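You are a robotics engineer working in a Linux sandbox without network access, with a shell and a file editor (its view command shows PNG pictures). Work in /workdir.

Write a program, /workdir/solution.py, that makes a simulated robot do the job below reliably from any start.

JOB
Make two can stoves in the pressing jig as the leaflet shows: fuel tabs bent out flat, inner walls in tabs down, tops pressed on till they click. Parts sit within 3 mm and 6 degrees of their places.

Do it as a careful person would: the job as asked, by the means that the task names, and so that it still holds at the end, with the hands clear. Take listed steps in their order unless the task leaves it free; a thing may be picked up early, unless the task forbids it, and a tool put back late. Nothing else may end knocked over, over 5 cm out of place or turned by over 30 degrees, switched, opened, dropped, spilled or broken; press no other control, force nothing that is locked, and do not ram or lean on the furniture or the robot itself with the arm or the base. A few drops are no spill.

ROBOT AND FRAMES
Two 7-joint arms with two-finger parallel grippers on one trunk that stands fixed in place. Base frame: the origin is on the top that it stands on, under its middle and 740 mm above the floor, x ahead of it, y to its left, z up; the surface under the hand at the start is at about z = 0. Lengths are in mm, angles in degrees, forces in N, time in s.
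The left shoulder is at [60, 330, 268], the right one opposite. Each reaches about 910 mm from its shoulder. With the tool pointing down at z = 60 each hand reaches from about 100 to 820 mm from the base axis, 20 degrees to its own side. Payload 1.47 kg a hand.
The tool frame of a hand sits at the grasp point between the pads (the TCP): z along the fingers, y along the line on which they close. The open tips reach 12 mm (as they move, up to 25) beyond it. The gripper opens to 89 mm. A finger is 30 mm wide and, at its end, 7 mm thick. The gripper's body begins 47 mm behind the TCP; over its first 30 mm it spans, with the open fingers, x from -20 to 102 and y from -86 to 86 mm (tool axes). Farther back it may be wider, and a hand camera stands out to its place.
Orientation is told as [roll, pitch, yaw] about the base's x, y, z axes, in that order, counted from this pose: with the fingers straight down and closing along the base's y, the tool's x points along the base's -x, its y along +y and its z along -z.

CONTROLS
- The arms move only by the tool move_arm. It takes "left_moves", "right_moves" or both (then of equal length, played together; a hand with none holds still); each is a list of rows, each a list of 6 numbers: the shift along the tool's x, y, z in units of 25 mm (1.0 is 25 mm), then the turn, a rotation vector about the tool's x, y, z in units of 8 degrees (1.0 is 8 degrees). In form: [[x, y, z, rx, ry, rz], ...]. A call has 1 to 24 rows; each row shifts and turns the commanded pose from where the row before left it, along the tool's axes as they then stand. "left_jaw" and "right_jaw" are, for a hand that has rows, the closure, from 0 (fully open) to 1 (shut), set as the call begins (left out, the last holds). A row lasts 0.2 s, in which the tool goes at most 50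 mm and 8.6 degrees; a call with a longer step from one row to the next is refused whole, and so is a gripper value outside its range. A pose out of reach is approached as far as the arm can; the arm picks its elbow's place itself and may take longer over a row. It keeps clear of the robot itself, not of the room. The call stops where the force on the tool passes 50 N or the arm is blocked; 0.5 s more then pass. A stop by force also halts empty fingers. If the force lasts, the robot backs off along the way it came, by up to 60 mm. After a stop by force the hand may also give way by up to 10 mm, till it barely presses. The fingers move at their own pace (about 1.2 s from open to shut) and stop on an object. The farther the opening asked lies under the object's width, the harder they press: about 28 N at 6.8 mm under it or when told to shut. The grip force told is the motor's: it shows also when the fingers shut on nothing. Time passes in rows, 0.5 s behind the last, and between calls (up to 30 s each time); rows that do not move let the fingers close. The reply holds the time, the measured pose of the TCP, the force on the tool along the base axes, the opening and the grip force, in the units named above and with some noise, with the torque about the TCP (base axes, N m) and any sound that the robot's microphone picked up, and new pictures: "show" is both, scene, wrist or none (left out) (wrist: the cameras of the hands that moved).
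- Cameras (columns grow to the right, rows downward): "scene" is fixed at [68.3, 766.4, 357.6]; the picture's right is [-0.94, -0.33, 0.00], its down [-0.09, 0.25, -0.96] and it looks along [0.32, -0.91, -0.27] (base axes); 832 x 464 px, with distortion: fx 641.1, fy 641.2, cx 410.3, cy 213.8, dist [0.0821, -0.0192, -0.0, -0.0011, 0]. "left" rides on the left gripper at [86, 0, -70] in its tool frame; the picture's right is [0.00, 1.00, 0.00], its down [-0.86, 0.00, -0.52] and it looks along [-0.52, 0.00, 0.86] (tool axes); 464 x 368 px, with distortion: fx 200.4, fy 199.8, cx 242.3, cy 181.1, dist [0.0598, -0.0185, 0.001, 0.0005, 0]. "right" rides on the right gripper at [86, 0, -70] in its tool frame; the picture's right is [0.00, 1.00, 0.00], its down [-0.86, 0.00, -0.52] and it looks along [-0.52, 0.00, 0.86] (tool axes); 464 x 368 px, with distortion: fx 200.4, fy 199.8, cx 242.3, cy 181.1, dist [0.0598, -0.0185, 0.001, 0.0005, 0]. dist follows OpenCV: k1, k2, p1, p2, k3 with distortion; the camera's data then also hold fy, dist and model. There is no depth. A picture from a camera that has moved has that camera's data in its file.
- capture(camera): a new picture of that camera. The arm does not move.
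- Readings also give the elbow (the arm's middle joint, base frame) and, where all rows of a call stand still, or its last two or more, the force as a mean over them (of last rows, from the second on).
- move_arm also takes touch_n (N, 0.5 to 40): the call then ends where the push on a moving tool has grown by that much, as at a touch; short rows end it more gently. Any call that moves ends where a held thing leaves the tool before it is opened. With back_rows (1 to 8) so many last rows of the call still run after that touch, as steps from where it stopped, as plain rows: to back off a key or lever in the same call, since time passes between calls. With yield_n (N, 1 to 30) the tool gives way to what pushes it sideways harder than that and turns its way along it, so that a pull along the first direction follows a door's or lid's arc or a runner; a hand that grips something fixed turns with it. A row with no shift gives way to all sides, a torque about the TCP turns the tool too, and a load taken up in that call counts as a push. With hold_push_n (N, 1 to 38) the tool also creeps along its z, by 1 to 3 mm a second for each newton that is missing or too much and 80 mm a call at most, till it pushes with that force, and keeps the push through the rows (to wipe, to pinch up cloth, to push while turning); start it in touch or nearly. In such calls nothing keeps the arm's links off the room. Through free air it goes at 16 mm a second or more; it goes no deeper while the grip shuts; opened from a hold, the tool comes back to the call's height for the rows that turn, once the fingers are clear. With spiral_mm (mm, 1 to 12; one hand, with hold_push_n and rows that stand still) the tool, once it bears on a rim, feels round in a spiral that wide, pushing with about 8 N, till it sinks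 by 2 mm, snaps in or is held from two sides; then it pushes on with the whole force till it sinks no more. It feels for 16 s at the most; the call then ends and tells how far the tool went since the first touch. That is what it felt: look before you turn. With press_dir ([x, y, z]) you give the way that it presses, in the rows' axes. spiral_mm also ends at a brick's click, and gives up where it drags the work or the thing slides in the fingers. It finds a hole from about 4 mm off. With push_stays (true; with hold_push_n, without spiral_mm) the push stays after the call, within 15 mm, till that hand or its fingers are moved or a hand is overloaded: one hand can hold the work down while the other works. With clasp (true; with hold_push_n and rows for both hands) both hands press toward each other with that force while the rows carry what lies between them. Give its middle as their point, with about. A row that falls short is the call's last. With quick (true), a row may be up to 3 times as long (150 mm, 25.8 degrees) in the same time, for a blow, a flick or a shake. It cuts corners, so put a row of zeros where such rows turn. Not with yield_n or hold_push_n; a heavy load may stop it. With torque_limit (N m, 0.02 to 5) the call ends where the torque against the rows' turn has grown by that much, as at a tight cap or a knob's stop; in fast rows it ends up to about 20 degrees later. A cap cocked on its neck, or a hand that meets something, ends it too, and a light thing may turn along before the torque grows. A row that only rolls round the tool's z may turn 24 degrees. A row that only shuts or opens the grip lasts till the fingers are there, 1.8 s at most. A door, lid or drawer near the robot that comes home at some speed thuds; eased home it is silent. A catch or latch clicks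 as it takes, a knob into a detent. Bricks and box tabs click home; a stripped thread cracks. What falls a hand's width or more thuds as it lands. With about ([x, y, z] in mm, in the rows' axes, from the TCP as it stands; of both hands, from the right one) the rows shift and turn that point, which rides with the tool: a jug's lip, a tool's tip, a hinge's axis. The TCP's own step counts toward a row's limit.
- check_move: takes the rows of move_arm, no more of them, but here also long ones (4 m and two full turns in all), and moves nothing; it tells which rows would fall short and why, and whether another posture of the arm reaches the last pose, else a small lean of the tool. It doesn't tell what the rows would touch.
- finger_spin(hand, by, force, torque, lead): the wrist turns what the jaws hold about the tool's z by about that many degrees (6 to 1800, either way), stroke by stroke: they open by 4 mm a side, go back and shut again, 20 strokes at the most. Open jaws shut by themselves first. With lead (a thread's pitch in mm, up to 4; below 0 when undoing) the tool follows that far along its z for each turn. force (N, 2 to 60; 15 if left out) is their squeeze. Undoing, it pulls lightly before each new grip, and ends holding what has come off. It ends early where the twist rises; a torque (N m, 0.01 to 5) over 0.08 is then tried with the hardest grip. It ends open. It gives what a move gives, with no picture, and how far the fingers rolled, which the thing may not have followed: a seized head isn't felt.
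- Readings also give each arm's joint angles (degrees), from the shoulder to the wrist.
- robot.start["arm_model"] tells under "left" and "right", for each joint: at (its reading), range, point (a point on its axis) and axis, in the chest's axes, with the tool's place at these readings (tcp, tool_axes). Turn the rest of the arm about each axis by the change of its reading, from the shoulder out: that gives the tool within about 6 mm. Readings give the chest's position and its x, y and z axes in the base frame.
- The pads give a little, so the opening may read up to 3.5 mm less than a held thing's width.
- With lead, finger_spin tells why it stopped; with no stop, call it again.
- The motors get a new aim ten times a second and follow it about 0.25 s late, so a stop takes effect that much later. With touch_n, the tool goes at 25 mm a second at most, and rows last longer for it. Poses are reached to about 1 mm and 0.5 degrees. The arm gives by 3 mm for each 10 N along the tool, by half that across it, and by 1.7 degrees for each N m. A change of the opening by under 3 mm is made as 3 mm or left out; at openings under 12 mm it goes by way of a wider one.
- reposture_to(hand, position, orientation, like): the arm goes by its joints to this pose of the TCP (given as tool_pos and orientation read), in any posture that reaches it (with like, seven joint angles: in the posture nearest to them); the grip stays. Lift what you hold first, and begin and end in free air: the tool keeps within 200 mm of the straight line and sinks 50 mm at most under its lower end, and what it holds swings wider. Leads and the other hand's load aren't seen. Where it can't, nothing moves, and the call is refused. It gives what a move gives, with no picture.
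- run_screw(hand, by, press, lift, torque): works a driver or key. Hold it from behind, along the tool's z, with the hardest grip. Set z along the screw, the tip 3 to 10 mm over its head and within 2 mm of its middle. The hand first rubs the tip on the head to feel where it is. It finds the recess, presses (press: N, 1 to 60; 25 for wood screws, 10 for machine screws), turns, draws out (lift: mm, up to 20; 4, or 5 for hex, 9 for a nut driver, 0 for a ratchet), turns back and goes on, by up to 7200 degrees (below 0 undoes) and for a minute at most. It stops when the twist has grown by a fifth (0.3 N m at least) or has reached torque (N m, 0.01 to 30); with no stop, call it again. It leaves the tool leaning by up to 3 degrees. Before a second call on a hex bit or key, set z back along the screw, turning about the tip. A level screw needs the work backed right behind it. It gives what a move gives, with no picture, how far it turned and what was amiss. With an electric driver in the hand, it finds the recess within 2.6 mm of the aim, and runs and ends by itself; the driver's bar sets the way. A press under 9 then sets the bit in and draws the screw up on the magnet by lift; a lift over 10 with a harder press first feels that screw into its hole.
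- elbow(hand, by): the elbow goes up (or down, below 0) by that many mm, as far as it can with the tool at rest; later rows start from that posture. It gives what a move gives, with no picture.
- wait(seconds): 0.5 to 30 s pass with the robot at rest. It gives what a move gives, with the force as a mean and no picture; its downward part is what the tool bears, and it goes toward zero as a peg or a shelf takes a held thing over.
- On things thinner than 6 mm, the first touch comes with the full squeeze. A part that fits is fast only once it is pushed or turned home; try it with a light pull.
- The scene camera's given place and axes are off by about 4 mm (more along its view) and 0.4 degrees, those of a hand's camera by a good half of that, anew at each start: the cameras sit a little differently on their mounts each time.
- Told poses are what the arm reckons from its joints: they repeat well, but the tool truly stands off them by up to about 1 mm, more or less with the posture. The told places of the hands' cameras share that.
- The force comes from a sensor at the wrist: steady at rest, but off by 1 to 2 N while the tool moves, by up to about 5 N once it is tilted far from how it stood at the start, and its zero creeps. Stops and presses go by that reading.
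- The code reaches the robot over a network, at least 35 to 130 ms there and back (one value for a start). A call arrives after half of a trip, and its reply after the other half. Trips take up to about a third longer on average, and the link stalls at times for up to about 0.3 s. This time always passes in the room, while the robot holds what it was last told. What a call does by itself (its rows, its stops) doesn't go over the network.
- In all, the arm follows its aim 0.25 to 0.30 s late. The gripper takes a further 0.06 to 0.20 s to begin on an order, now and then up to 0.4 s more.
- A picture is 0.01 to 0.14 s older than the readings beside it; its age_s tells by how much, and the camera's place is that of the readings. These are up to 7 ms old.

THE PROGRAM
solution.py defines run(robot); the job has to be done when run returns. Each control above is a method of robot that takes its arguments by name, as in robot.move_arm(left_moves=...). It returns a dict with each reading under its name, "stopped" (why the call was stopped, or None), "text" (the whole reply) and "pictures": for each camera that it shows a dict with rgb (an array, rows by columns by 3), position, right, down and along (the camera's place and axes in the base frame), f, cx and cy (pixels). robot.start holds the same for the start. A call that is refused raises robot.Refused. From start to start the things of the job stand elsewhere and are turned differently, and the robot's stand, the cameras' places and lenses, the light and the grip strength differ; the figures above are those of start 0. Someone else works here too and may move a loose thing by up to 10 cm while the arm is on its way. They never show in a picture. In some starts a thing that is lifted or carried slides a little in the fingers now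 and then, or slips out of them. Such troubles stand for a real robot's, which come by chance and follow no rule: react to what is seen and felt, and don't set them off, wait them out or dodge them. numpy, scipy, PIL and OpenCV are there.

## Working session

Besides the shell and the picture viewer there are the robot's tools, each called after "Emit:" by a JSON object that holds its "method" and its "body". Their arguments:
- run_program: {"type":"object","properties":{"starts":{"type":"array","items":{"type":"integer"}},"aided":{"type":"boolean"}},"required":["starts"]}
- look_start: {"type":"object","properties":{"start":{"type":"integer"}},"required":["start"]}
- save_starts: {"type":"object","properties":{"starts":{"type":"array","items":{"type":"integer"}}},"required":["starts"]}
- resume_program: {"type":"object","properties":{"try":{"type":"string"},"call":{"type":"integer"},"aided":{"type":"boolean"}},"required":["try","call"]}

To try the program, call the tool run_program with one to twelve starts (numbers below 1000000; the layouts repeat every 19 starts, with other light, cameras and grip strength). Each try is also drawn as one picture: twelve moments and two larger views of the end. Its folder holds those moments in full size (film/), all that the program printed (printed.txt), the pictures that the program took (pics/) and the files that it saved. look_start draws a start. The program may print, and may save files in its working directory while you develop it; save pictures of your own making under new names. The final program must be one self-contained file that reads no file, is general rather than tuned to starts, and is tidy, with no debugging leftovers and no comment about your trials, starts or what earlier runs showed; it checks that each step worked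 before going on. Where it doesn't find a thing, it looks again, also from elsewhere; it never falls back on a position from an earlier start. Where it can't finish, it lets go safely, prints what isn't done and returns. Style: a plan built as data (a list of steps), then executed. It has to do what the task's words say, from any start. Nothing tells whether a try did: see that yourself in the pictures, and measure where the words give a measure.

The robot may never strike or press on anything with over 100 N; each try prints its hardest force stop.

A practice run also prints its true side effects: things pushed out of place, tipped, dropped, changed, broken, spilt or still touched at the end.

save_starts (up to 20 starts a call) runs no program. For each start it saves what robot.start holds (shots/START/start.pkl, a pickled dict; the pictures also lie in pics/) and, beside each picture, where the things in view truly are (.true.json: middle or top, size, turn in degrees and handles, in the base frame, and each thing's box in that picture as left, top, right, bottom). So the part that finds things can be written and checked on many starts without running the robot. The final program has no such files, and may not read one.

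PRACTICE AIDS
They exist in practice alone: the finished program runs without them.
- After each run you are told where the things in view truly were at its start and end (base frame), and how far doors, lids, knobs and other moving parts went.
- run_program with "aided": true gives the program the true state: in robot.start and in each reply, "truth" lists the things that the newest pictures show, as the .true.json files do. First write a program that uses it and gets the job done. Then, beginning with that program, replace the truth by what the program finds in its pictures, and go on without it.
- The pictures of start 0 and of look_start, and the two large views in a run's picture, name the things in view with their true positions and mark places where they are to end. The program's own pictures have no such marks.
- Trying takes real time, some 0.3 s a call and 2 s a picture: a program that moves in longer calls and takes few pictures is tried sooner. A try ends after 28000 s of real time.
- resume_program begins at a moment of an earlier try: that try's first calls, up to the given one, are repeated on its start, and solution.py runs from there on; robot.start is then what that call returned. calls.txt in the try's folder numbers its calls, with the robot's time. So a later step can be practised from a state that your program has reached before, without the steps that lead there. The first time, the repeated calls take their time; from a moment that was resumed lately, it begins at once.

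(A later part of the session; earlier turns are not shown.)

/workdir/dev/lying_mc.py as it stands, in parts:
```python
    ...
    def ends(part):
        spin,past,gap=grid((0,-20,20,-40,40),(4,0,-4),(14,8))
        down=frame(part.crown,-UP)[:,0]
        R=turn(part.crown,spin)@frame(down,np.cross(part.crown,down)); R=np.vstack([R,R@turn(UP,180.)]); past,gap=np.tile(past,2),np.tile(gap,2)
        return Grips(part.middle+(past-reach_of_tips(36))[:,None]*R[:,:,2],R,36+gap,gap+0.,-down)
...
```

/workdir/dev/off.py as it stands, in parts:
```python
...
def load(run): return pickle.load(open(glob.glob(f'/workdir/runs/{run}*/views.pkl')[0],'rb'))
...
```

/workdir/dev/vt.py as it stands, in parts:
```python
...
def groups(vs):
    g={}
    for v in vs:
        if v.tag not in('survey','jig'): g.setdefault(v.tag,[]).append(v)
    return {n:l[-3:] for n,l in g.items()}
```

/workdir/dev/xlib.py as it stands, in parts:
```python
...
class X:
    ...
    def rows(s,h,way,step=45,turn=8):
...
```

Emit:
{"method": "run_program", "body": {"starts": [100,101,102,103,104,105,106,107,108,109,110,111], "aided": false}}

```text
start 100: the program ran to its end; ended at 1873 s after 1375 calls; force stops 0; side effects: none; picture: runs/036_start100/film.png
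truly, at the start (base frame, mm): green can bottom middle [398.0, -53.0, 23.0], turned 162.0 degrees; green inner wall middle [150.0, 186.0, 27.0], turned -72.0 degrees; yellow can bottom middle [319.0, 171.0, 23.0], turned -14.0 degrees; yellow inner wall middle [125.0, -198.0, 24.0], turned 132.0 degrees; green can top middle [264.0, 321.0, 27.0], turned 37.0 degrees; yellow can top middle [285.0, -305.0, 27.0], turned -90.0 degrees; stove leaflet middle [555.0, -37.0, 133.0], turned -88.0 degrees; pressing jig middle [285.0, -5.0, 24.0], turned -90.0 degrees; checked dish towel middle [586.0, 452.0, 24.0], its own corners [[595.0, 320.0, 1.0], [537.0, 419.0, 1.0], [657.0, 568.0, 1.0], [638.0, 411.0, 14.0]], 19% lying open; stove making board middle [285.0, -5.0, 15.0], turned -90.0 degrees
truly, at the end (base frame, mm): green can bottom middle [274.0, 61.0, 43.0], turned 163.0 degrees; green inner wall middle [274.0, 62.0, 48.0], turned 167.0 degrees; yellow can bottom middle [275.0, -70.0, 43.0], turned -73.0 degrees; yellow inner wall middle [275.0, -69.0, 48.0], turned 69.0 degrees; green can top middle [274.0, 61.0, 57.0], turned 98.0 degrees; yellow can top middle [275.0, -70.0, 57.0], turned -90.0 degrees; green camp t-shirt middle [546.0, -435.0, 35.0], its own corners (two of the hem, then the upper outer ends) [[627.0, -439.0, 2.0], [551.0, -458.0, 1.0], [530.0, -336.0, 1.0], [607.0, -508.0, 3.0]], the middle of its top edge [454.0, -383.0, 2.0], 17% lying open; checked dish towel middle [586.0, 452.0, 24.0], its own corners [[595.0, 320.0, 1.0], [537.0, 419.0, 1.0], [657.0, 568.0, 1.0], [638.0, 411.0, 14.0]], 19% lying open; cooker leaflet middle [478.0, 905.0, 243.0], turned -90.0 degrees
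truly, parts that move: three dot green fuel tab turns from 0 (shut) to 90 (open) degrees: 25 at the start, 25 to 88.5 on the way, 88.5 at the end; two dot green fuel tab turns from 0 (shut) to 90 (open) degrees: 25 at the start, 25 to 89.4 on the way, 89.4 at the end; three dot yellow fuel tab turns from 0 (shut) to 90 (open) degrees: 25 at the start, 25 to 92.7 on the way, 92.7 at the end; two dot yellow fuel tab turns from 0 (shut) to 90 (open) degrees: 25 at the start, 25 to 92.7 on the way, 92.7 at the end; one dot yellow fuel tab turns from 0 (shut) to 90 (open) degrees: 25 at the start, 25 to 87.6 on the way, 87.6 at the end; one dot green fuel tab turns from 0 (shut) to 90 (open) degrees: 25 at the start, 25 to 92.9 on the way, 92.8 at the end

start 101: the program ran to its end; ended at 1897 s after 1421 calls; force stops 0; side effects: none; picture: runs/036_start101/film.png
truly, at the start (base frame, mm): green can bottom middle [397.0, -114.0, 23.0], turned 148.0 degrees; green inner wall middle [124.0, 45.0, 24.0], turned 170.0 degrees; yellow can bottom middle [339.0, 62.0, 23.0], turned 103.0 degrees; yellow inner wall middle [215.0, -345.0, 27.0], turned 90.0 degrees; green can top middle [262.0, 212.0, 27.0], turned -31.0 degrees; yellow can top middle [285.0, -455.0, 27.0], turned -90.0 degrees; stove leaflet middle [552.0, -100.0, 133.0], turned -90.0 degrees; pressing jig middle [285.0, -155.0, 24.0], turned -90.0 degrees; stove making board middle [285.0, -155.0, 15.0], turned -90.0 degrees; checked dish towel middle [586.0, 302.0, 24.0], its own corners [[595.0, 170.0, 1.0], [537.0, 269.0, 1.0], [657.0, 418.0, 1.0], [638.0, 261.0, 14.0]], 19% lying open; one dot green fuel tab middle [132.0, 29.0, 43.0], turned to 25.0 degrees (shut 0.0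, open 90.0)
truly, at the end (base frame, mm): green can bottom middle [275.0, -92.0, 43.0], turned 148.0 degrees; green inner wall middle [274.0, -92.0, 48.0], turned -82.0 degrees; yellow can bottom middle [275.0, -221.0, 43.0], turned 120.0 degrees; yellow inner wall middle [275.0, -222.0, 48.0], turned -22.0 degrees; green can top middle [275.0, -92.0, 57.0], turned -15.0 degrees; yellow can top middle [275.0, -221.0, 57.0], turned -75.0 degrees; green camp t-shirt middle [546.0, -585.0, 35.0], its own corners (two of the hem, then the upper outer ends) [[627.0, -589.0, 2.0], [551.0, -608.0, 1.0], [530.0, -486.0, 1.0], [607.0, -658.0, 3.0]], the middle of its top edge [454.0, -533.0, 2.0], 17% lying open; checked dish towel middle [586.0, 302.0, 24.0], its own corners [[595.0, 170.0, 1.0], [537.0, 269.0, 1.0], [657.0, 418.0, 1.0], [638.0, 261.0, 14.0]], 19% lying open
truly, parts that move: one dot green fuel tab turns from 0 (shut) to 90 (open) degrees: 25 at the start, 25 to 92.4 on the way, 92.4 at the end; three dot green fuel tab turns from 0 (shut) to 90 (open) degrees: 25 at the start, 25 to 92.1 on the way, 92.1 at the end; one dot yellow fuel tab turns from 0 (shut) to 90 (open) degrees: 25 at the start, 25 to 91.7 on the way, 91.7 at the end; three dot yellow fuel tab turns from 0 (shut) to 90 (open) degrees: 25 at the start, 25 to 92 on the way, 92 at the end; two dot yellow fuel tab turns from 0 (shut) to 90 (open) degrees: 25 at the start, 25 to 92.2 on the way, 92.2 at the end; two dot green fuel tab turns from 0 (shut) to 90 (open) degrees: 25 at the start, 25 to 92.3 on the way, 92.3 at the end

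start 102: the program ran to its end; ended at 1842 s after 1346 calls; force stops 0; side effects: none; picture: runs/036_start102/film.png
truly, at the start (base frame, mm): green can bottom middle [432.0, -252.0, 23.0], turned 152.0 degrees; green inner wall middle [265.0, 135.0, 27.0], turned 90.0 degrees; yellow can bottom middle [365.0, 143.0, 23.0], turned -78.0 degrees; yellow inner wall middle [265.0, -245.0, 27.0], turned 90.0 degrees; green can top middle [347.0, 357.0, 18.0], turned 166.0 degrees; yellow can top middle [335.0, -355.0, 27.0], turned -90.0 degrees; stove leaflet middle [609.0, -98.0, 133.0], turned -91.0 degrees; pressing jig middle [335.0, -55.0, 24.0], turned -90.0 degrees; stove making board middle [335.0, -55.0, 15.0], turned -90.0 degrees; two dot green fuel tab middle [287.0, 132.0, 42.0], turned to 25.0 degrees (shut 0.0, open 90.0); one dot green fuel tab middle [251.0, 118.0, 42.0], turned to 25.0 degrees (shut 0.0, open 90.0)
truly, at the end (base frame, mm): green can bottom middle [322.0, 11.0, 43.0], turned 152.0 degrees; green inner wall middle [322.0, 10.0, 48.0], turned -25.0 degrees; yellow can bottom middle [322.0, -121.0, 43.0], turned -79.0 degrees; yellow inner wall middle [322.0, -121.0, 48.0], turned 67.0 degrees; green can top middle [322.0, 11.0, 57.0], turned 90.0 degrees; yellow can top middle [322.0, -121.0, 57.0], turned 0.0 degrees; green camp t-shirt middle [596.0, -485.0, 35.0], its own corners (two of the hem, then the upper outer ends) [[677.0, -490.0, 2.0], [601.0, -508.0, 1.0], [580.0, -386.0, 1.0], [657.0, -558.0, 3.0]], the middle of its top edge [504.0, -433.0, 2.0], 17% lying open; checked dish towel middle [636.0, 402.0, 24.0], its own corners [[645.0, 270.0, 1.0], [587.0, 369.0, 1.0], [707.0, 518.0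, 1.0], [689.0, 361.0, 14.0]], 19% lying open
truly, parts that move: two dot green fuel tab turns from 0 (shut) to 90 (open) degrees: 25 at the start, 25 to 87.4 on the way, 87.4 at the end; one dot green fuel tab turns from 0 (shut) to 90 (open) degrees: 25 at the start, 25 to 92.5 on the way, 92.5 at the end; three dot green fuel tab turns from 0 (shut) to 90 (open) degrees: 25 at the start, 25 to 92.5 on the way, 92.5 at the end; three dot yellow fuel tab turns from 0 (shut) to 90 (open) degrees: 25 at the start, 25 to 89.2 on the way, 89.1 at the end; one dot yellow fuel tab turns from 0 (shut) to 90 (open) degrees: 25 at the start, 25 to 89.6 on the way, 89.6 at the end; two dot yellow fuel tab turns from 0 (shut) to 90 (open) degrees: 25 at the start, 25 to 88.2 on the way, 88.2 at the end

start 103: the program ran to its end; ended at 1910 s after 1374 calls; force stops 0; side effects: none; picture: runs/036_start103/film.png
truly, at the start (base frame, mm): green can bottom middle [425.0, -152.0, 23.0], turned -113.0 degrees; green inner wall middle [265.0, 235.0, 27.0], turned 90.0 degrees; yellow can bottom middle [421.0, 255.0, 23.0], turned 176.0 degrees; yellow inner wall middle [176.0, -152.0, 25.0], turned 116.0 degrees; green can top middle [303.0, 411.0, 27.0], turned 98.0 degrees; yellow can top middle [335.0, -255.0, 27.0], turned -90.0 degrees; stove leaflet middle [611.0, 123.0, 133.0], turned -90.0 degrees; pressing jig middle [335.0, 45.0, 24.0], turned -90.0 degrees; stove making board middle [335.0, 45.0, 15.0], turned -90.0 degrees; two dot green fuel tab middle [287.0, 232.0, 42.0], turned to 25.0 degrees (shut 0.0, open 90.0); checked dish towel middle [636.0, 502.0, 24.0], its own corners [[645.0, 370.0, 1.0], [587.0, 469.0, 1.0],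 [707.0, 618.0, 1.0], [689.0, 461.0, 14.0]], 19% lying open
truly, at the end (base frame, mm): green can bottom middle [322.0, 111.0, 43.0], turned -95.0 degrees; yellow can bottom middle [324.0, -20.0, 43.0], turned 147.0 degrees; yellow inner wall middle [324.0, -20.0, 48.0], turned -21.0 degrees; green can top middle [322.0, 111.0, 57.0], turned 39.0 degrees; yellow can top middle [324.0, -20.0, 57.0], turned -90.0 degrees; green camp t-shirt middle [596.0, -385.0, 35.0], its own corners (two of the hem, then the upper outer ends) [[677.0, -390.0, 2.0], [601.0, -408.0, 1.0], [580.0, -286.0, 1.0], [657.0, -458.0, 3.0]], the middle of its top edge [504.0, -333.0, 2.0], 17% lying open; checked dish towel middle [636.0, 502.0, 24.0], its own corners [[645.0, 370.0, 1.0], [587.0, 469.0, 1.0], [707.0, 618.0, 1.0], [689.0, 461.0, 14.0]], 19% lying open; cooker leaflet middle [529.0, 955.0, 243.0], turned -90.0 degrees
truly, parts that move: two dot green fuel tab turns from 0 (shut) to 90 (open) degrees: 25 at the start, 25 to 92.1 on the way, 92.1 at the end; one dot green fuel tab turns from 0 (shut) to 90 (open) degrees: 25 at the start, 25 to 92.3 on the way, 92.3 at the end; three dot green fuel tab turns from 0 (shut) to 90 (open) degrees: 25 at the start, 25 to 89.3 on the way, 89.3 at the end; three dot yellow fuel tab turns from 0 (shut) to 90 (open) degrees: 25 at the start, 25 to 87.9 on the way, 87.9 at the end; two dot yellow fuel tab turns from 0 (shut) to 90 (open) degrees: 25 at the start, 25 to 92.5 on the way, 92.5 at the end; one dot yellow fuel tab turns from 0 (shut) to 90 (open) degrees: 25 at the start, 25 to 92.4 on the way, 92.4 at the end

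start 104: the program ran to its end; ended at 1823 s after 1352 calls; force stops 0; side effects: none; picture: runs/036_start104/film.png
truly, at the start (base frame, mm): green can bottom middle [358.0, -245.0, 23.0], turned -156.0 degrees; green inner wall middle [221.0, 149.0, 27.0], turned 107.0 degrees; yellow can bottom middle [442.0, -77.0, 23.0], turned 159.0 degrees; yellow inner wall middle [192.0, -262.0, 27.0], turned 179.0 degrees; green can top middle [317.0, 219.0, 27.0], turned 41.0 degrees; yellow can top middle [335.0, -355.0, 27.0], turned -90.0 degrees; two dot yellow fuel tab middle [196.0, -240.0, 42.0], turned to 25.0 degrees (shut 0.0, open 90.0); pressing jig middle [335.0, -55.0, 24.0], turned -90.0 degrees; stove leaflet middle [609.0, -42.0, 133.0], turned -90.0 degrees; stove making board middle [335.0, -55.0, 15.0], turned -90.0 degrees; green camp t-shirt middle [596.0, -485.0, 35.0], its own corners (two of the hem, then the upper outer ends) [[677.0, -489.0, 2.0], [601.0, -508.0, 1.0], [580.0, -386.0, 1.0], [657.0, -558.0, 3.0]], the middle of its top edge [504.0, -432.0, 2.0], 17% lying open; checked dish towel middle [636.0, 402.0, 24.0], its own corners [[645.0, 270.0, 1.0], [587.0, 369.0, 1.0], [707.0, 518.0, 1.0], [688.0, 362.0, 14.0]], 19% lying open
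truly, at the end (base frame, mm): green can bottom middle [322.0, 11.0, 43.0], turned -142.0 degrees; yellow can bottom middle [321.0, -121.0, 43.0], turned 171.0 degrees; yellow inner wall middle [321.0, -120.0, 48.0], turned -71.0 degrees; green can top middle [322.0, 11.0, 57.0], turned -2.0 degrees; yellow can top middle [321.0, -121.0, 57.0], turned -90.0 degrees; green camp t-shirt middle [596.0, -485.0, 35.0], its own corners (two of the hem, then the upper outer ends) [[677.0, -489.0, 2.0], [601.0, -508.0, 1.0], [580.0, -386.0, 1.0], [657.0, -558.0, 3.0]], the middle of its top edge [504.0, -432.0, 2.0], 17% lying open; checked dish towel middle [636.0, 402.0, 24.0], its own corners [[645.0, 270.0, 1.0], [587.0, 369.0, 1.0], [707.0, 518.0, 1.0], [688.0, 362.0, 14.0]], 19% lying open; cooker leaflet middle [528.0, 855.0, 243.0], turned -90.0 degrees
truly, parts that move: two dot yellow fuel tab turns from 0 (shut) to 90 (open) degrees: 25 at the start, 25 to 89.8 on the way, 89.8 at the end; three dot green fuel tab turns from 0 (shut) to 90 (open) degrees: 25 at the start, 25 to 89.1 on the way, 89.1 at the end; one dot green fuel tab turns from 0 (shut) to 90 (open) degrees: 25 at the start, 25 to 87.8 on the way, 87.8 at the end; three dot yellow fuel tab turns from 0 (shut) to 90 (open) degrees: 25 at the start, 25 to 92.8 on the way, 92.8 at the end; one dot yellow fuel tab turns from 0 (shut) to 90 (open) degrees: 25 at the start, 25 to 92.9 on the way, 92.9 at the end; two dot green fuel tab turns from 0 (shut) to 90 (open) degrees: 25 at the start, 25 to 87.6 on the way, 87.6 at the end

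start 105: the program ran to its end; ended at 2166 s after 1483 calls; force stops 1, the hardest at 50 N; side effects: none; picture: runs/036_start105/film.png
truly, at the start (base frame, mm): green can bottom middle [329.0, -285.0, 23.0], turned -141.0 degrees; green inner wall middle [125.0, 84.0, 24.0], turned 61.0 degrees; yellow can bottom middle [380.0, 111.0, 23.0], turned 70.0 degrees; yellow inner wall middle [215.0, -295.0, 27.0], turned 90.0 degrees; green can top middle [261.0, 289.0, 22.0], turned -129.0 degrees; yellow can top middle [285.0, -405.0, 27.0], turned -90.0 degrees; stove leaflet middle [564.0, -176.0, 133.0], turned -91.0 degrees; pressing jig middle [285.0, -105.0, 24.0], turned -90.0 degrees; stove making board middle [285.0, -105.0, 15.0], turned -90.0 degrees; checked dish towel middle [586.0, 352.0, 24.0], its own corners [[595.0, 220.0, 1.0], [537.0, 319.0, 1.0], [657.0, 468.0, 1.0], [638.0, 311.0, 14.0]], 19% lying open; green camp t-shirt middle [546.0, -535.0, 35.0], its own corners (two of the hem, then the upper outer ends) [[627.0, -539.0, 2.0], [551.0, -558.0, 1.0], [530.0, -436.0, 1.0], [607.0, -608.0, 3.0]], the middle of its top edge [454.0, -483.0, 2.0], 17% lying open
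truly, at the end (base frame, mm): green can bottom middle [274.0, -42.0, 43.0], turned -99.0 degrees; yellow can bottom middle [275.0, -171.0, 43.0], turned 70.0 degrees; green can top middle [274.0, -42.0, 57.0], turned -173.0 degrees; yellow can top middle [275.0, -171.0, 57.0], turned -75.0 degrees; green camp t-shirt middle [546.0, -535.0, 35.0], its own corners (two of the hem, then the upper outer ends) [[627.0, -539.0, 2.0], [551.0, -558.0, 1.0], [530.0, -436.0, 1.0], [607.0, -608.0, 3.0]], the middle of its top edge [454.0, -483.0, 2.0], 17% lying open; checked dish towel middle [586.0, 352.0, 24.0], its own corners [[595.0, 220.0, 1.0], [537.0, 319.0, 1.0], [657.0, 468.0, 1.0], [638.0, 311.0, 14.0]], 19% lying open; cooker leaflet middle [478.0, 805.0, 243.0], turned -90.0 degrees
truly, parts that move: two dot green fuel tab turns from 0 (shut) to 90 (open) degrees: 25 at the start, 25 to 87.6 on the way, 87.6 at the end; one dot green fuel tab turns from 0 (shut) to 90 (open) degrees: 25 at the start, 25 to 92.5 on the way, 92.5 at the end; one dot yellow fuel tab turns from 0 (shut) to 90 (open) degrees: 25 at the start, 25 to 92.7 on the way, 92.7 at the end; three dot green fuel tab turns from 0 (shut) to 90 (open) degrees: 25 at the start, 25 to 88.1 on the way, 88.1 at the end; three dot yellow fuel tab turns from 0 (shut) to 90 (open) degrees: 25 at the start, 25 to 89 on the way, 89 at the end; two dot yellow fuel tab turns from 0 (shut) to 90 (open) degrees: 25 at the start, 25 to 92.5 on the way, 92.5 at the end

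start 106: the program ran to its end; ended at 2024 s after 1509 calls; force stops 0; side effects: none; picture: runs/036_start106/film.png
truly, at the start (base frame, mm): green can bottom middle [395.0, -255.0, 23.0], turned -90.0 degrees; green inner wall middle [265.0, 135.0, 27.0], turned 90.0 degrees; yellow can bottom middle [351.0, 155.0, 23.0], turned -166.0 degrees; yellow inner wall middle [188.0, -230.0, 27.0], turned 61.0 degrees; green can top middle [338.0, 329.0, 24.0], turned -96.0 degrees; yellow can top middle [315.0, -235.0, 27.0], turned 69.0 degrees; two dot green fuel tab middle [287.0, 132.0, 42.0], turned to 25.0 degrees (shut 0.0, open 90.0); three dot green fuel tab middle [257.0, 155.0, 42.0], turned to 25.0 degrees (shut 0.0, open 90.0); pressing jig middle [335.0, -55.0, 24.0], turned -90.0 degrees; stove leaflet middle [608.0, -60.0, 133.0], turned -91.0 degrees; stove making board middle [335.0, -55.0, 15.0], turned -90.0 degrees; checked dish towel middle [636.0, 402.0, 24.0], its own corners [[645.0, 270.0, 1.0], [587.0, 369.0, 1.0], [707.0, 518.0, 1.0], [689.0, 361.0, 14.0]], 19% lying open
truly, at the end (base frame, mm): green can bottom middle [317.0, 10.0, 43.0], turned -62.0 degrees; yellow can bottom middle [318.0, -121.0, 43.0], turned -166.0 degrees; yellow inner wall middle [318.0, -122.0, 48.0], turned -115.0 degrees; green can top middle [317.0, 10.0, 57.0], turned -157.0 degrees; yellow can top middle [318.0, -121.0, 57.0], turned 69.0 degrees; green camp t-shirt middle [596.0, -485.0, 35.0], its own corners (two of the hem, then the upper outer ends) [[677.0, -490.0, 2.0], [601.0, -508.0, 1.0], [580.0, -386.0, 1.0], [657.0, -558.0, 3.0]], the middle of its top edge [504.0, -433.0, 2.0], 17% lying open; checked dish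 towel middle [636.0, 402.0, 24.0], its own corners [[645.0, 270.0, 1.0], [587.0, 369.0, 1.0], [707.0, 518.0, 1.0], [689.0, 361.0, 14.0]], 19% lying open
truly, parts that move: two dot green fuel tab turns from 0 (shut) to 90 (open) degrees: 25 at the start, 25 to 88.6 on the way, 88.6 at the end; three dot green fuel tab turns from 0 (shut) to 90 (open) degrees: 25 at the start, 25 to 92.7 on the way, 92.7 at the end; one dot green fuel tab turns from 0 (shut) to 90 (open) degrees: 25 at the start, 25 to 89.5 on the way, 89.5 at the end; one dot yellow fuel tab turns from 0 (shut) to 90 (open) degrees: 25 at the start, 25 to 92.8 on the way, 92.8 at the end; three dot yellow fuel tab turns from 0 (shut) to 90 (open) degrees: 25 at the start, 25 to 92.8 on the way, 92.8 at the end; two dot yellow fuel tab turns from 0 (shut) to 90 (open) degrees: 25 at the start, 25 to 93 on the way, 93 at the end
Trouble at 'bend tab 1 of the yellow wall flat': the wall's rim did not meet the jig where it should
Trouble at 'put the yellow top on': the fingers met something on their way to the yellow top

start 107: the program ran to its end; ended at 1863 s after 1370 calls; force stops 0; side effects: none; picture: runs/036_start107/film.png
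truly, at the start (base frame, mm): green can bottom middle [331.0, -137.0, 23.0], turned 175.0 degrees; green inner wall middle [214.0, 222.0, 27.0], turned -21.0 degrees; yellow can bottom middle [436.0, 86.0, 23.0], turned 85.0 degrees; yellow inner wall middle [226.0, -138.0, 27.0], turned 169.0 degrees; green can top middle [300.0, 364.0, 27.0], turned -32.0 degrees; yellow can top middle [335.0, -255.0, 27.0], turned -90.0 degrees; one dot yellow fuel tab middle [240.0, -155.0, 42.0], turned to 25.0 degrees (shut 0.0, open 90.0); pressing jig middle [335.0, 45.0, 24.0], turned -90.0 degrees; three dot green fuel tab middle [236.0, 222.0, 42.0], turned to 25.0 degrees (shut 0.0, open 90.0); stove leaflet middle [609.0, 14.0, 133.0], turned -89.0 degrees; stove making board middle [335.0, 45.0, 15.0], turned -90.0 degrees; one dot green fuel tab middle [203.0, 241.0, 42.0], turned to 25.0 degrees (shut 0.0, open 90.0); two dot green fuel tab middle [203.0, 203.0, 42.0], turned to 25.0 degrees (shut 0.0, open 90.0)
truly, at the end (base frame, mm): green can bottom middle [322.0, 111.0, 43.0], turned 160.0 degrees; green inner wall middle [323.0, 111.0, 48.0], turned 154.0 degrees; yellow can bottom middle [322.0, -20.0, 43.0], turned 86.0 degrees; yellow inner wall middle [323.0, -20.0, 48.0], turned -41.0 degrees; green can top middle [322.0, 111.0, 57.0], turned -32.0 degrees; yellow can top middle [322.0, -20.0, 57.0], turned -90.0 degrees; green camp t-shirt middle [596.0, -385.0, 35.0], its own corners (two of the hem, then the upper outer ends) [[677.0, -390.0, 2.0], [601.0, -408.0, 1.0], [580.0, -286.0, 1.0], [657.0, -458.0, 3.0]], the middle of its top edge [504.0, -333.0, 2.0], 17% lying open; checked dish towel middle [636.0, 502.0, 24.0], its own corners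 [[645.0, 370.0, 1.0], [587.0, 469.0, 1.0], [707.0, 618.0, 1.0], [689.0, 461.0, 14.0]], 19% lying open
truly, parts that move: one dot yellow fuel tab turns from 0 (shut) to 90 (open) degrees: 25 at the start, 25 to 92.1 on the way, 92.1 at the end; three dot green fuel tab turns from 0 (shut) to 90 (open) degrees: 25 at the start, 25 to 92.2 on the way, 92.2 at the end; one dot green fuel tab turns from 0 (shut) to 90 (open) degrees: 25 at the start, 25 to 92.4 on the way, 92.4 at the end; two dot green fuel tab turns from 0 (shut) to 90 (open) degrees: 25 at the start, 25 to 92.1 on the way, 92.1 at the end; three dot yellow fuel tab turns from 0 (shut) to 90 (open) degrees: 25 at the start, 25 to 87.3 on the way, 87.3 at the end; two dot yellow fuel tab turns from 0 (shut) to 90 (open) degrees: 25 at the start, 25 to 87.7 on the way, 87.7 at the end

start 108: the program ran to its end; ended at 2020 s after 1525 calls; force stops 0; side effects: none; picture: runs/036_start108/film.png
truly, at the start (base frame, mm): green can bottom middle [436.0, -218.0, 23.0], turned 87.0 degrees; green inner wall middle [228.0, 99.0, 27.0], turned 26.0 degrees; yellow can bottom middle [358.0, 88.0, 23.0], turned 139.0 degrees; yellow inner wall middle [265.0, -295.0, 27.0], turned 90.0 degrees; green can top middle [362.0, 285.0, 23.0], turned -173.0 degrees; yellow can top middle [335.0, -405.0, 27.0], turned -90.0 degrees; pressing jig middle [335.0, -105.0, 24.0], turned -90.0 degrees; three dot green fuel tab middle [243.0, 115.0, 42.0], turned to 25.0 degrees (shut 0.0, open 90.0); stove making board middle [335.0, -105.0, 15.0], turned -90.0 degrees; two dot green fuel tab middle [234.0, 78.0, 42.0], turned to 25.0 degrees (shut 0.0, open 90.0); one dot yellow fuel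 tab middle [251.0, -312.0, 42.0], turned to 25.0 degrees (shut 0.0, open 90.0); checked dish towel middle [636.0, 352.0, 24.0], its own corners [[645.0, 220.0, 1.0], [587.0, 319.0, 1.0], [707.0, 468.0, 1.0], [689.0, 311.0, 14.0]], 19% lying open; stove leaflet middle [610.0, -75.0, 133.0], turned -92.0 degrees; one dot green fuel tab middle [207.0, 104.0, 42.0], turned to 25.0 degrees (shut 0.0, open 90.0)
truly, at the end (base frame, mm): green can bottom middle [324.0, -41.0, 43.0], turned 87.0 degrees; green inner wall middle [323.0, -41.0, 48.0], turned 64.0 degrees; yellow can bottom middle [325.0, -170.0, 43.0], turned 81.0 degrees; yellow inner wall middle [325.0, -169.0, 48.0], turned 142.0 degrees; green can top middle [324.0, -41.0, 57.0], turned 67.0 degrees; yellow can top middle [325.0, -170.0, 57.0], turned -76.0 degrees; green camp t-shirt middle [596.0, -535.0, 35.0], its own corners (two of the hem, then the upper outer ends) [[677.0, -540.0, 2.0], [601.0, -558.0, 1.0], [580.0, -436.0, 1.0], [657.0, -608.0, 3.0]], the middle of its top edge [504.0, -483.0, 2.0], 17% lying open
truly, parts that move: three dot green fuel tab turns from 0 (shut) to 90 (open) degrees: 25 at the start, 25 to 87.7 on the way, 87.7 at the end; two dot green fuel tab turns from 0 (shut) to 90 (open) degrees: 25 at the start, 25 to 92.2 on the way, 92.2 at the end; one dot yellow fuel tab turns from 0 (shut) to 90 (open) degrees: 25 at the start, 25 to 88.7 on the way, 88.7 at the end; one dot green fuel tab turns from 0 (shut) to 90 (open) degrees: 25 at the start, 25 to 88.2 on the way, 88.2 at the end; three dot yellow fuel tab turns from 0 (shut) to 90 (open) degrees: 25 at the start, 25 to 92.3 on the way, 92.3 at the end; two dot yellow fuel tab turns from 0 (shut) to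 90 (open) degrees: 25 at the start, 25 to 92.3 on the way, 92.1 at the end

start 109: the program ran to its end; ended at 1872 s after 1377 calls; force stops 0; side effects: none; picture: runs/036_start109/film.png
truly, at the start (base frame, mm): green can bottom middle [377.0, -244.0, 23.0], turned -90.0 degrees; green inner wall middle [165.0, 152.0, 23.0], turned 20.0 degrees; yellow can bottom middle [445.0, -30.0, 23.0], turned 155.0 degrees; yellow inner wall middle [205.0, -247.0, 27.0], turned -142.0 degrees; green can top middle [349.0, 230.0, 27.0], turned -136.0 degrees; yellow can top middle [335.0, -355.0, 27.0], turned -90.0 degrees; stove leaflet middle [608.0, -61.0, 133.0], turned -88.0 degrees; pressing jig middle [335.0, -55.0, 24.0], turned -90.0 degrees; stove making board middle [335.0, -55.0, 15.0], turned -90.0 degrees; one dot green fuel tab middle [141.0, 159.0, 32.0], turned to 25.0 degrees (shut 0.0, open 90.0); checked dish towel middle [636.0, 402.0, 24.0], its own corners [[645.0, 270.0, 1.0], [587.0, 369.0, 1.0], [707.0, 518.0, 1.0], [688.0, 362.0, 14.0]], 19% lying open; green camp t-shirt middle [596.0, -485.0, 35.0], its own corners (two of the hem, then the upper outer ends) [[677.0, -489.0, 2.0], [601.0, -508.0, 1.0], [580.0, -386.0, 1.0], [657.0, -558.0, 3.0]], the middle of its top edge [504.0, -432.0, 2.0], 17% lying open
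truly, at the end (base frame, mm): green can bottom middle [322.0, 11.0, 43.0], turned -29.0 degrees; yellow can bottom middle [322.0, -121.0, 43.0], turned 154.0 degrees; yellow inner wall middle [322.0, -121.0, 48.0], turned -37.0 degrees; green can top middle [322.0, 11.0, 57.0], turned -151.0 degrees; yellow can top middle [322.0, -121.0, 57.0], turned -15.0 degrees; green camp t-shirt middle [596.0, -485.0, 35.0], its own corners (two of the hem, then the upper outer ends) [[677.0, -489.0, 2.0], [601.0, -508.0, 1.0], [580.0, -386.0, 1.0], [657.0, -558.0, 3.0]], the middle of its top edge [504.0, -432.0, 2.0], 17% lying open; checked dish towel middle [636.0, 402.0, 24.0], its own corners [[645.0, 270.0, 1.0], [587.0, 369.0, 1.0], [707.0, 518.0, 1.0], [688.0, 362.0, 14.0]], 19% lying open
truly, parts that move: one dot green fuel tab turns from 0 (shut) to 90 (open) degrees: 25 at the start, 25 to 92.6 on the way, 92.6 at the end; two dot green fuel tab turns from 0 (shut) to 90 (open) degrees: 25 at the start, 25 to 88.5 on the way, 88.5 at the end; three dot yellow fuel tab turns from 0 (shut) to 90 (open) degrees: 25 at the start, 25 to 92.6 on the way, 92.6 at the end; two dot yellow fuel tab turns from 0 (shut) to 90 (open) degrees: 25 at the start, 25 to 89.3 on the way, 89.3 at the end; three dot green fuel tab turns from 0 (shut) to 90 (open) degrees: 25 at the start, 25 to 89.2 on the way, 89.2 at the end; one dot yellow fuel tab turns from 0 (shut) to 90 (open) degrees: 25 at the start, 25 to 88 on the way, 88 at the end

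start 110: the program ran to its end; ended at 2072 s after 1482 calls; force stops 0; side effects: none; picture: runs/036_start110/film.png
truly, at the start (base frame, mm): green can bottom middle [358.0, -234.0, 23.0], turned -59.0 degrees; green inner wall middle [203.0, 120.0, 27.0], turned -29.0 degrees; yellow can bottom middle [340.0, 142.0, 23.0], turned 104.0 degrees; yellow inner wall middle [222.0, -242.0, 27.0], turned -144.0 degrees; green can top middle [353.0, 334.0, 23.0], turned 79.0 degrees; yellow can top middle [335.0, -355.0, 27.0], turned -90.0 degrees; stove leaflet middle [604.0, -82.0, 133.0], turned -90.0 degrees; pressing jig middle [335.0, -55.0, 24.0], turned -90.0 degrees; stove making board middle [335.0, -55.0, 15.0], turned -90.0 degrees; one dot green fuel tab middle [195.0, 140.0, 42.0], turned to 25.0 degrees (shut 0.0, open 90.0)
truly, at the end (base frame, mm): green can bottom middle [322.0, 11.0, 43.0], turned 13.0 degrees; yellow can bottom middle [321.0, -121.0, 43.0], turned 118.0 degrees; yellow inner wall middle [322.0, -121.0, 48.0], turned -54.0 degrees; green can top middle [322.0, 11.0, 57.0], turned -42.0 degrees; yellow can top middle [321.0, -121.0, 57.0], turned -92.0 degrees; green camp t-shirt middle [596.0, -485.0, 35.0], its own corners (two of the hem, then the upper outer ends) [[677.0, -489.0, 2.0], [601.0, -508.0, 1.0], [580.0, -386.0, 1.0], [657.0, -558.0, 3.0]], the middle of its top edge [504.0, -432.0, 2.0], 17% lying open; checked dish towel middle [636.0, 402.0, 24.0], its own corners [[645.0, 270.0, 1.0], [587.0, 369.0, 1.0], [707.0, 518.0, 1.0], [688.0, 362.0, 14.0]], 19% lying open; cooker leaflet middle [528.0, 855.0, 243.0], turned -90.0 degrees
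truly, parts that move: one dot green fuel tab turns from 0 (shut) to 90 (open) degrees: 25 at the start, 25 to 92.4 on the way, 92.4 at the end; two dot green fuel tab turns from 0 (shut) to 90 (open) degrees: 25 at the start, 25 to 88.9 on the way, 88.9 at the end; three dot yellow fuel tab turns from 0 (shut) to 90 (open) degrees: 25 at the start, 25 to 92.4 on the way, 92.4 at the end; two dot yellow fuel tab turns from 0 (shut) to 90 (open) degrees: 25 at the start, 25 to 92.8 on the way, 92.8 at the end; three dot green fuel tab turns from 0 (shut) to 90 (open) degrees: 25 at the start, 25 to 92.8 on the way, 92.8 at the end; one dot yellow fuel tab turns from 0 (shut) to 90 (open) degrees: 25 at the start, 25 to 92.2 on the way, 92.2 at the end
Trouble at 'seat the green bottom in its well': the green bottom slipped out of the fingers

start 111: the program ran to its end; ended at 1890 s after 1428 calls; force stops 0; side effects: none; picture: runs/036_start111/film.png
truly, at the start (base frame, mm): green can bottom middle [446.0, -289.0, 23.0], turned -88.0 degrees; green inner wall middle [227.0, 47.0, 27.0], turned 28.0 degrees; yellow can bottom middle [440.0, -157.0, 23.0], turned 2.0 degrees; yellow inner wall middle [193.0, -338.0, 27.0], turned 63.0 degrees; green can top middle [315.0, 214.0, 27.0], turned 121.0 degrees; yellow can top middle [335.0, -455.0, 27.0], turned -90.0 degrees; stove leaflet middle [603.0, -102.0, 133.0], turned -90.0 degrees; two dot green fuel tab middle [234.0, 26.0, 42.0], turned to 25.0 degrees (shut 0.0, open 90.0); pressing jig middle [335.0, -155.0, 24.0], turned -90.0 degrees; stove making board middle [335.0, -155.0, 15.0], turned -90.0 degrees; checked dish towel middle [636.0, 302.0, 24.0], its own corners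 [[645.0, 170.0, 1.0], [587.0, 269.0, 1.0], [707.0, 418.0, 1.0], [688.0, 262.0, 14.0]], 19% lying open
truly, at the end (base frame, mm): green can bottom middle [324.0, -91.0, 43.0], turned -44.0 degrees; green inner wall middle [323.0, -92.0, 48.0], turned -72.0 degrees; yellow can bottom middle [325.0, -220.0, 43.0], turned -27.0 degrees; yellow inner wall middle [325.0, -221.0, 48.0], turned 8.0 degrees; green can top middle [324.0, -91.0, 57.0], turned 136.0 degrees; yellow can top middle [325.0, -220.0, 57.0], turned -75.0 degrees; green camp t-shirt middle [596.0, -585.0, 35.0], its own corners (two of the hem, then the upper outer ends) [[677.0, -589.0, 2.0], [601.0, -608.0, 1.0], [580.0, -486.0, 1.0], [657.0, -658.0, 3.0]], the middle of its top edge [504.0, -532.0, 2.0], 17% lying open; checked dish towel middle [636.0, 302.0, 24.0], its own corners [[645.0, 170.0, 1.0], [587.0, 269.0, 1.0], [707.0, 418.0, 1.0], [688.0, 262.0, 14.0]], 19% lying open
truly, parts that move: two dot green fuel tab turns from 0 (shut) to 90 (open) degrees: 25 at the start, 25 to 89.4 on the way, 89.4 at the end; one dot green fuel tab turns from 0 (shut) to 90 (open) degrees: 25 at the start, 25 to 88.9 on the way, 88.9 at the end; one dot yellow fuel tab turns from 0 (shut) to 90 (open) degrees: 25 at the start, 25 to 92.6 on the way, 92.6 at the end; three dot green fuel tab turns from 0 (shut) to 90 (open) degrees: 25 at the start, 25 to 92.3 on the way, 92.3 at the end; three dot yellow fuel tab turns from 0 (shut) to 90 (open) degrees: 25 at the start, 25 to 92.8 on the way, 92.8 at the end; two dot yellow fuel tab turns from 0 (shut) to 90 (open) degrees: 25 at the start, 25 to 92.5 on the way, 92.5 at the end
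```

View /workdir/runs/036_start105/film.png

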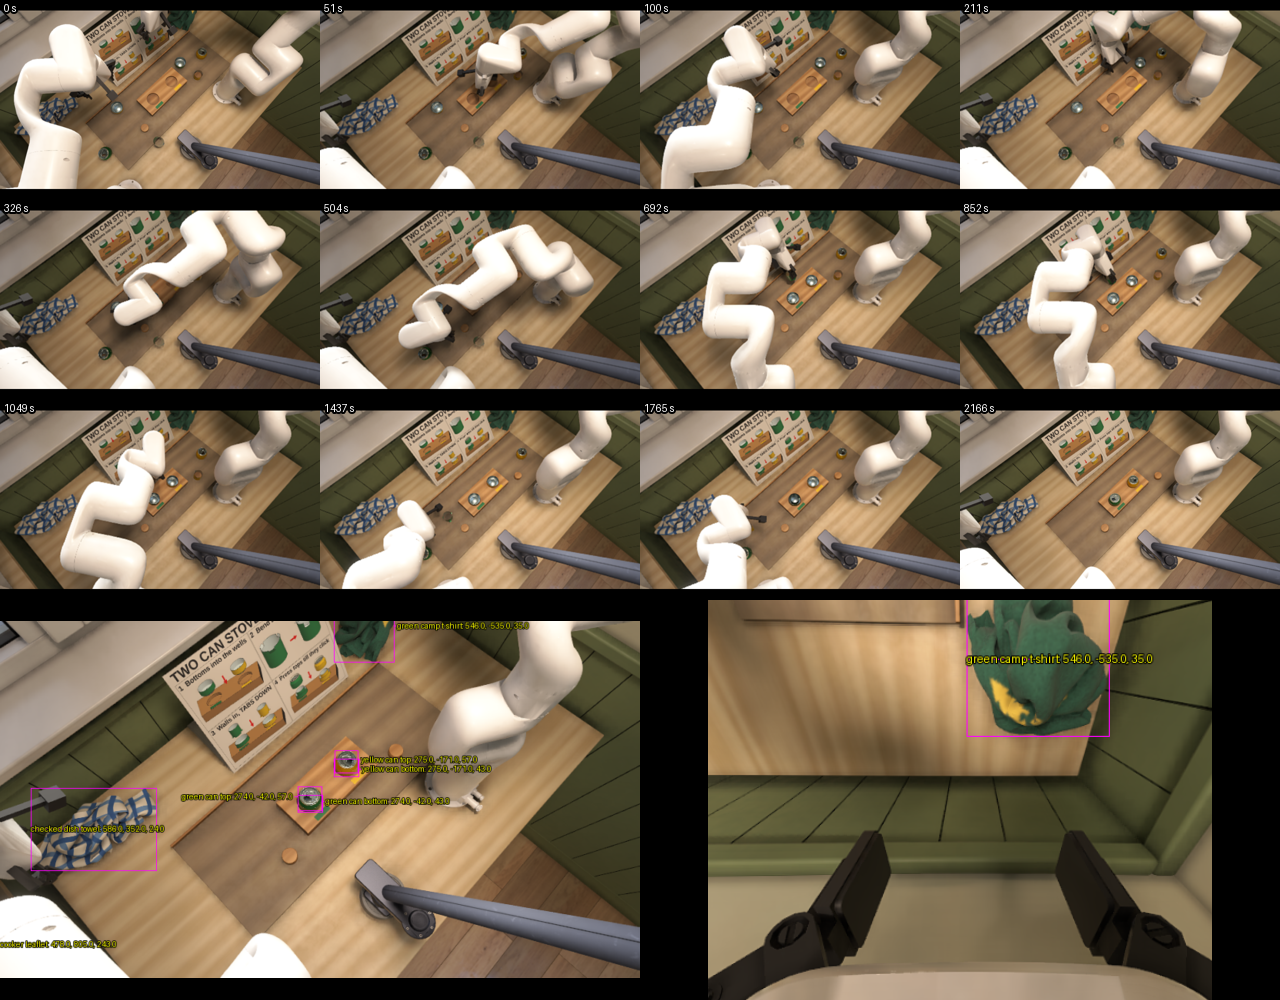

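```bash
cd /workdir/runs; ls 036_start105 036_start105/film; ls 036_start105/pics | wc -l; ls 036_start105/pics | tail -8; cat 036_start105/pics/$(ls 036_start105/pics | grep json | tail -1); grep -v -E "s (move_arm|capture|reposture_to)$" 036_start105/calls.txt | head
```

```text
036_start105:
calls.txt
film
film.png
pics
printed.txt
solution.py

036_start105/film:
00_0s.png
01_51s.png
02_100s.png
03_211s.png
04_326s.png
05_504s.png
06_692s.png
07_852s.png
08_1049s.png
09_1437s.png
10_1765s.png
11_2166s.png
358
953_left.json
953_left.png
957_left.json
957_left.png
961_left.json
961_left.png
969_left.json
969_left.png
{"position": [402.4, -191.8, 169.3], "right": [-0.8819, -0.0037, 0.4713], "down": [0.2422, 0.8542, 0.4601], "along": [-0.4043, 0.52, -0.7524], "f": 200.4, "cx": 242.3, "cy": 181.1, "fy": 199.8, "dist": [0.0598, -0.0185, 0.001, 0.0005, 0], "model": "radial", "age_s": 0.075}
```

```bash
cd /workdir/runs; cat > ../dev/endcheck.py <<'E'
import sys,glob,json,cv2,numpy as np
def crop(f,p):
    c=json.load(open(f[:-3]+'json')); d=np.array(p)-c['position']; x,y,z=(d@c[k] for k in('right','down','along')); x/=z;y/=z
    r=x*x+y*y; b=1+r*(c['dist'][0]+r*c['dist'][1]); h=int(200*46/z)
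    return cv2.resize(cv2.getRectSubPix(cv2.imread(f),(2*h,2*h),(float(c['cx']+c['f']*x*b),float(c['cy']+c['fy']*y*b))),(200,200),interpolation=cv2.INTER_CUBIC)
run=sys.argv[1]; ends=eval(sys.argv[2]); rows=[]
for s,(g,y,k) in ends.items():
    fs=sorted([f for f in glob.glob(f'{run}_start{s}/pics/*.png') if not f.split('/')[-1].startswith('000')],key=lambda f:int(f.split('/')[-1].split('_')[0]))
    ims=[crop(fs[-32-k],[*g,52]),crop(fs[-24-k],[*y,52]),crop(fs[-13-k],[*g,55]),crop(fs[-2],[*y,55])]
    row=np.clip(255*(np.hstack(ims)/255.)**.7,0,255).astype(np.uint8); cv2.putText(row,str(s),(3,18),0,.6,(255,255,255),2); rows.append(row)
if len(rows)%2: rows.append(rows[0]*0)
n=len(rows)//2; cv2.imwrite(f'/workdir/dev/end_{run}.png',np.hstack([np.vstack(rows[:n]),np.vstack(rows[n:])]))
E
for s in 100 101 102 103 104 105 106 107 108 109 110 111; do echo -n "$s:$(ls 036_start$s/pics/*.png | wc -l) "; done; echo
python3 ../dev/endcheck.py 036 "{100:((274,61),(275,-70),0),101:((275,-92),(275,-221),0),102:((322,11),(322,-121),0),103:((322,111),(324,-20),0),104:((322,11),(321,-121),0),105:((274,-42),(275,-171),0),106:((317,10),(318,-121),4),107:((322,111),(322,-20),0),108:((324,-41),(325,-170),0),109:((322,11),(322,-121),0),110:((322,11),(321,-121),0),111:((324,-91),(325,-220),0)}"
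```

```text
100:161 101:163 102:161 103:161 104:161 105:179 106:174 107:161 108:192 109:161 110:188 111:172 Traceback (most recent call last):
  File "/workdir/runs/../dev/endcheck.py", line 9, in <module>
    ims=[crop(fs[-32-k],[*g,52]),crop(fs[-24-k],[*y,52]),crop(fs[-13-k],[*g,55]),crop(fs[-2],[*y,55])]
                                 ~~~~^^^^^^^^^^^^^^^^^^^
  File "/workdir/runs/../dev/endcheck.py", line 5, in crop
    return cv2.resize(cv2.getRectSubPix(cv2.imread(f),(2*h,2*h),(float(c['cx']+c['f']*x*b),float(c['cy']+c['fy']*y*b))),(200,200),interpolation=cv2.INTER_CUBIC)
                      ~~~~~~~~~~~~~~~~~^^^^^^^^^^^^^^^^^^^^^^^^^^^^^^^^^^^^^^^^^^^^^^^^^^^^^^^^^^^^^^^^^^^^^^^^^^^^^^^^
cv2.error: OpenCV(4.12.0) /io/opencv/modules/core/src/matrix.cpp:246: error: (-215:Assertion failed) s >= 0 in function 'setSize'
```

View /workdir/dev/end_036.png

```text
The path /workdir/dev/end_036.png does not exist. Please provide a valid path.
```

```bash
cd /workdir/runs; cat > ../dev/endcheck.py <<'E'
import sys,glob,json,cv2,numpy as np
def loc(f,p):
    c=json.load(open(f[:-3]+'json')); d=np.array(p)-c['position']; return c,[d@c[k] for k in('right','down','along')]
def crop(f,p):
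    c,(x,y,z)=loc(f,p); x/=z;y/=z
    r=x*x+y*y; b=1+r*(c['dist'][0]+r*c['dist'][1]); h=int(200*46/z)
    return cv2.resize(cv2.getRectSubPix(cv2.imread(f),(2*h,2*h),(float(c['cx']+c['f']*x*b),float(c['cy']+c['fy']*y*b))),(200,200),interpolation=cv2.INTER_CUBIC)
def aimed(f,p):
    c,v=loc(f,p)
    return min(np.linalg.norm(np.array([a,-.25,1])/np.linalg.norm([a,-.25,1])*d-v) for a in(-.75,-.4,0,.4,.75) for d in(135,155,175))<11
run=sys.argv[1]; ends=eval(sys.argv[2]); rows=[]
for s,wells in ends.items():
    fs=sorted([f for f in glob.glob(f'{run}_start{s}/pics/*.png') if not f.split('/')[-1].startswith('000')],key=lambda f:int(f.split('/')[-1].split('_')[0]))
    ims=[]
    for w in wells:
        ok=[aimed(f,[*w,60]) for f in fs]; groups=[]; i=len(fs)-3
        while i>=0:
            if all(ok[i:i+3]): groups.append(i); i-=3
            else: i-=1
        ims+=[crop(fs[groups[2]],[*w,52]),crop(fs[groups[0]],[*w,55])]
    row=np.clip(255*(np.hstack(ims)/255.)**.7,0,255).astype(np.uint8); cv2.putText(row,str(s),(3,18),0,.6,(255,255,255),2); rows.append(row)
if len(rows)%2: rows.append(rows[0]*0)
n=len(rows)//2; cv2.imwrite(f'/workdir/dev/end_{run}.png',np.hstack([np.vstack(rows[:n]),np.vstack(rows[n:])]))
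E
python3 ../dev/endcheck.py 036 "{100:((274,61),(275,-70)),101:((275,-92),(275,-221)),102:((322,11),(322,-121)),103:((322,111),(324,-20)),104:((322,11),(321,-121)),105:((274,-42),(275,-171)),106:((317,10),(318,-121)),107:((322,111),(322,-20)),108:((324,-41),(325,-170)),109:((322,11),(322,-121)),110:((322,11),(321,-121)),111:((324,-91),(325,-220))}"
```

```text
(no output)
```

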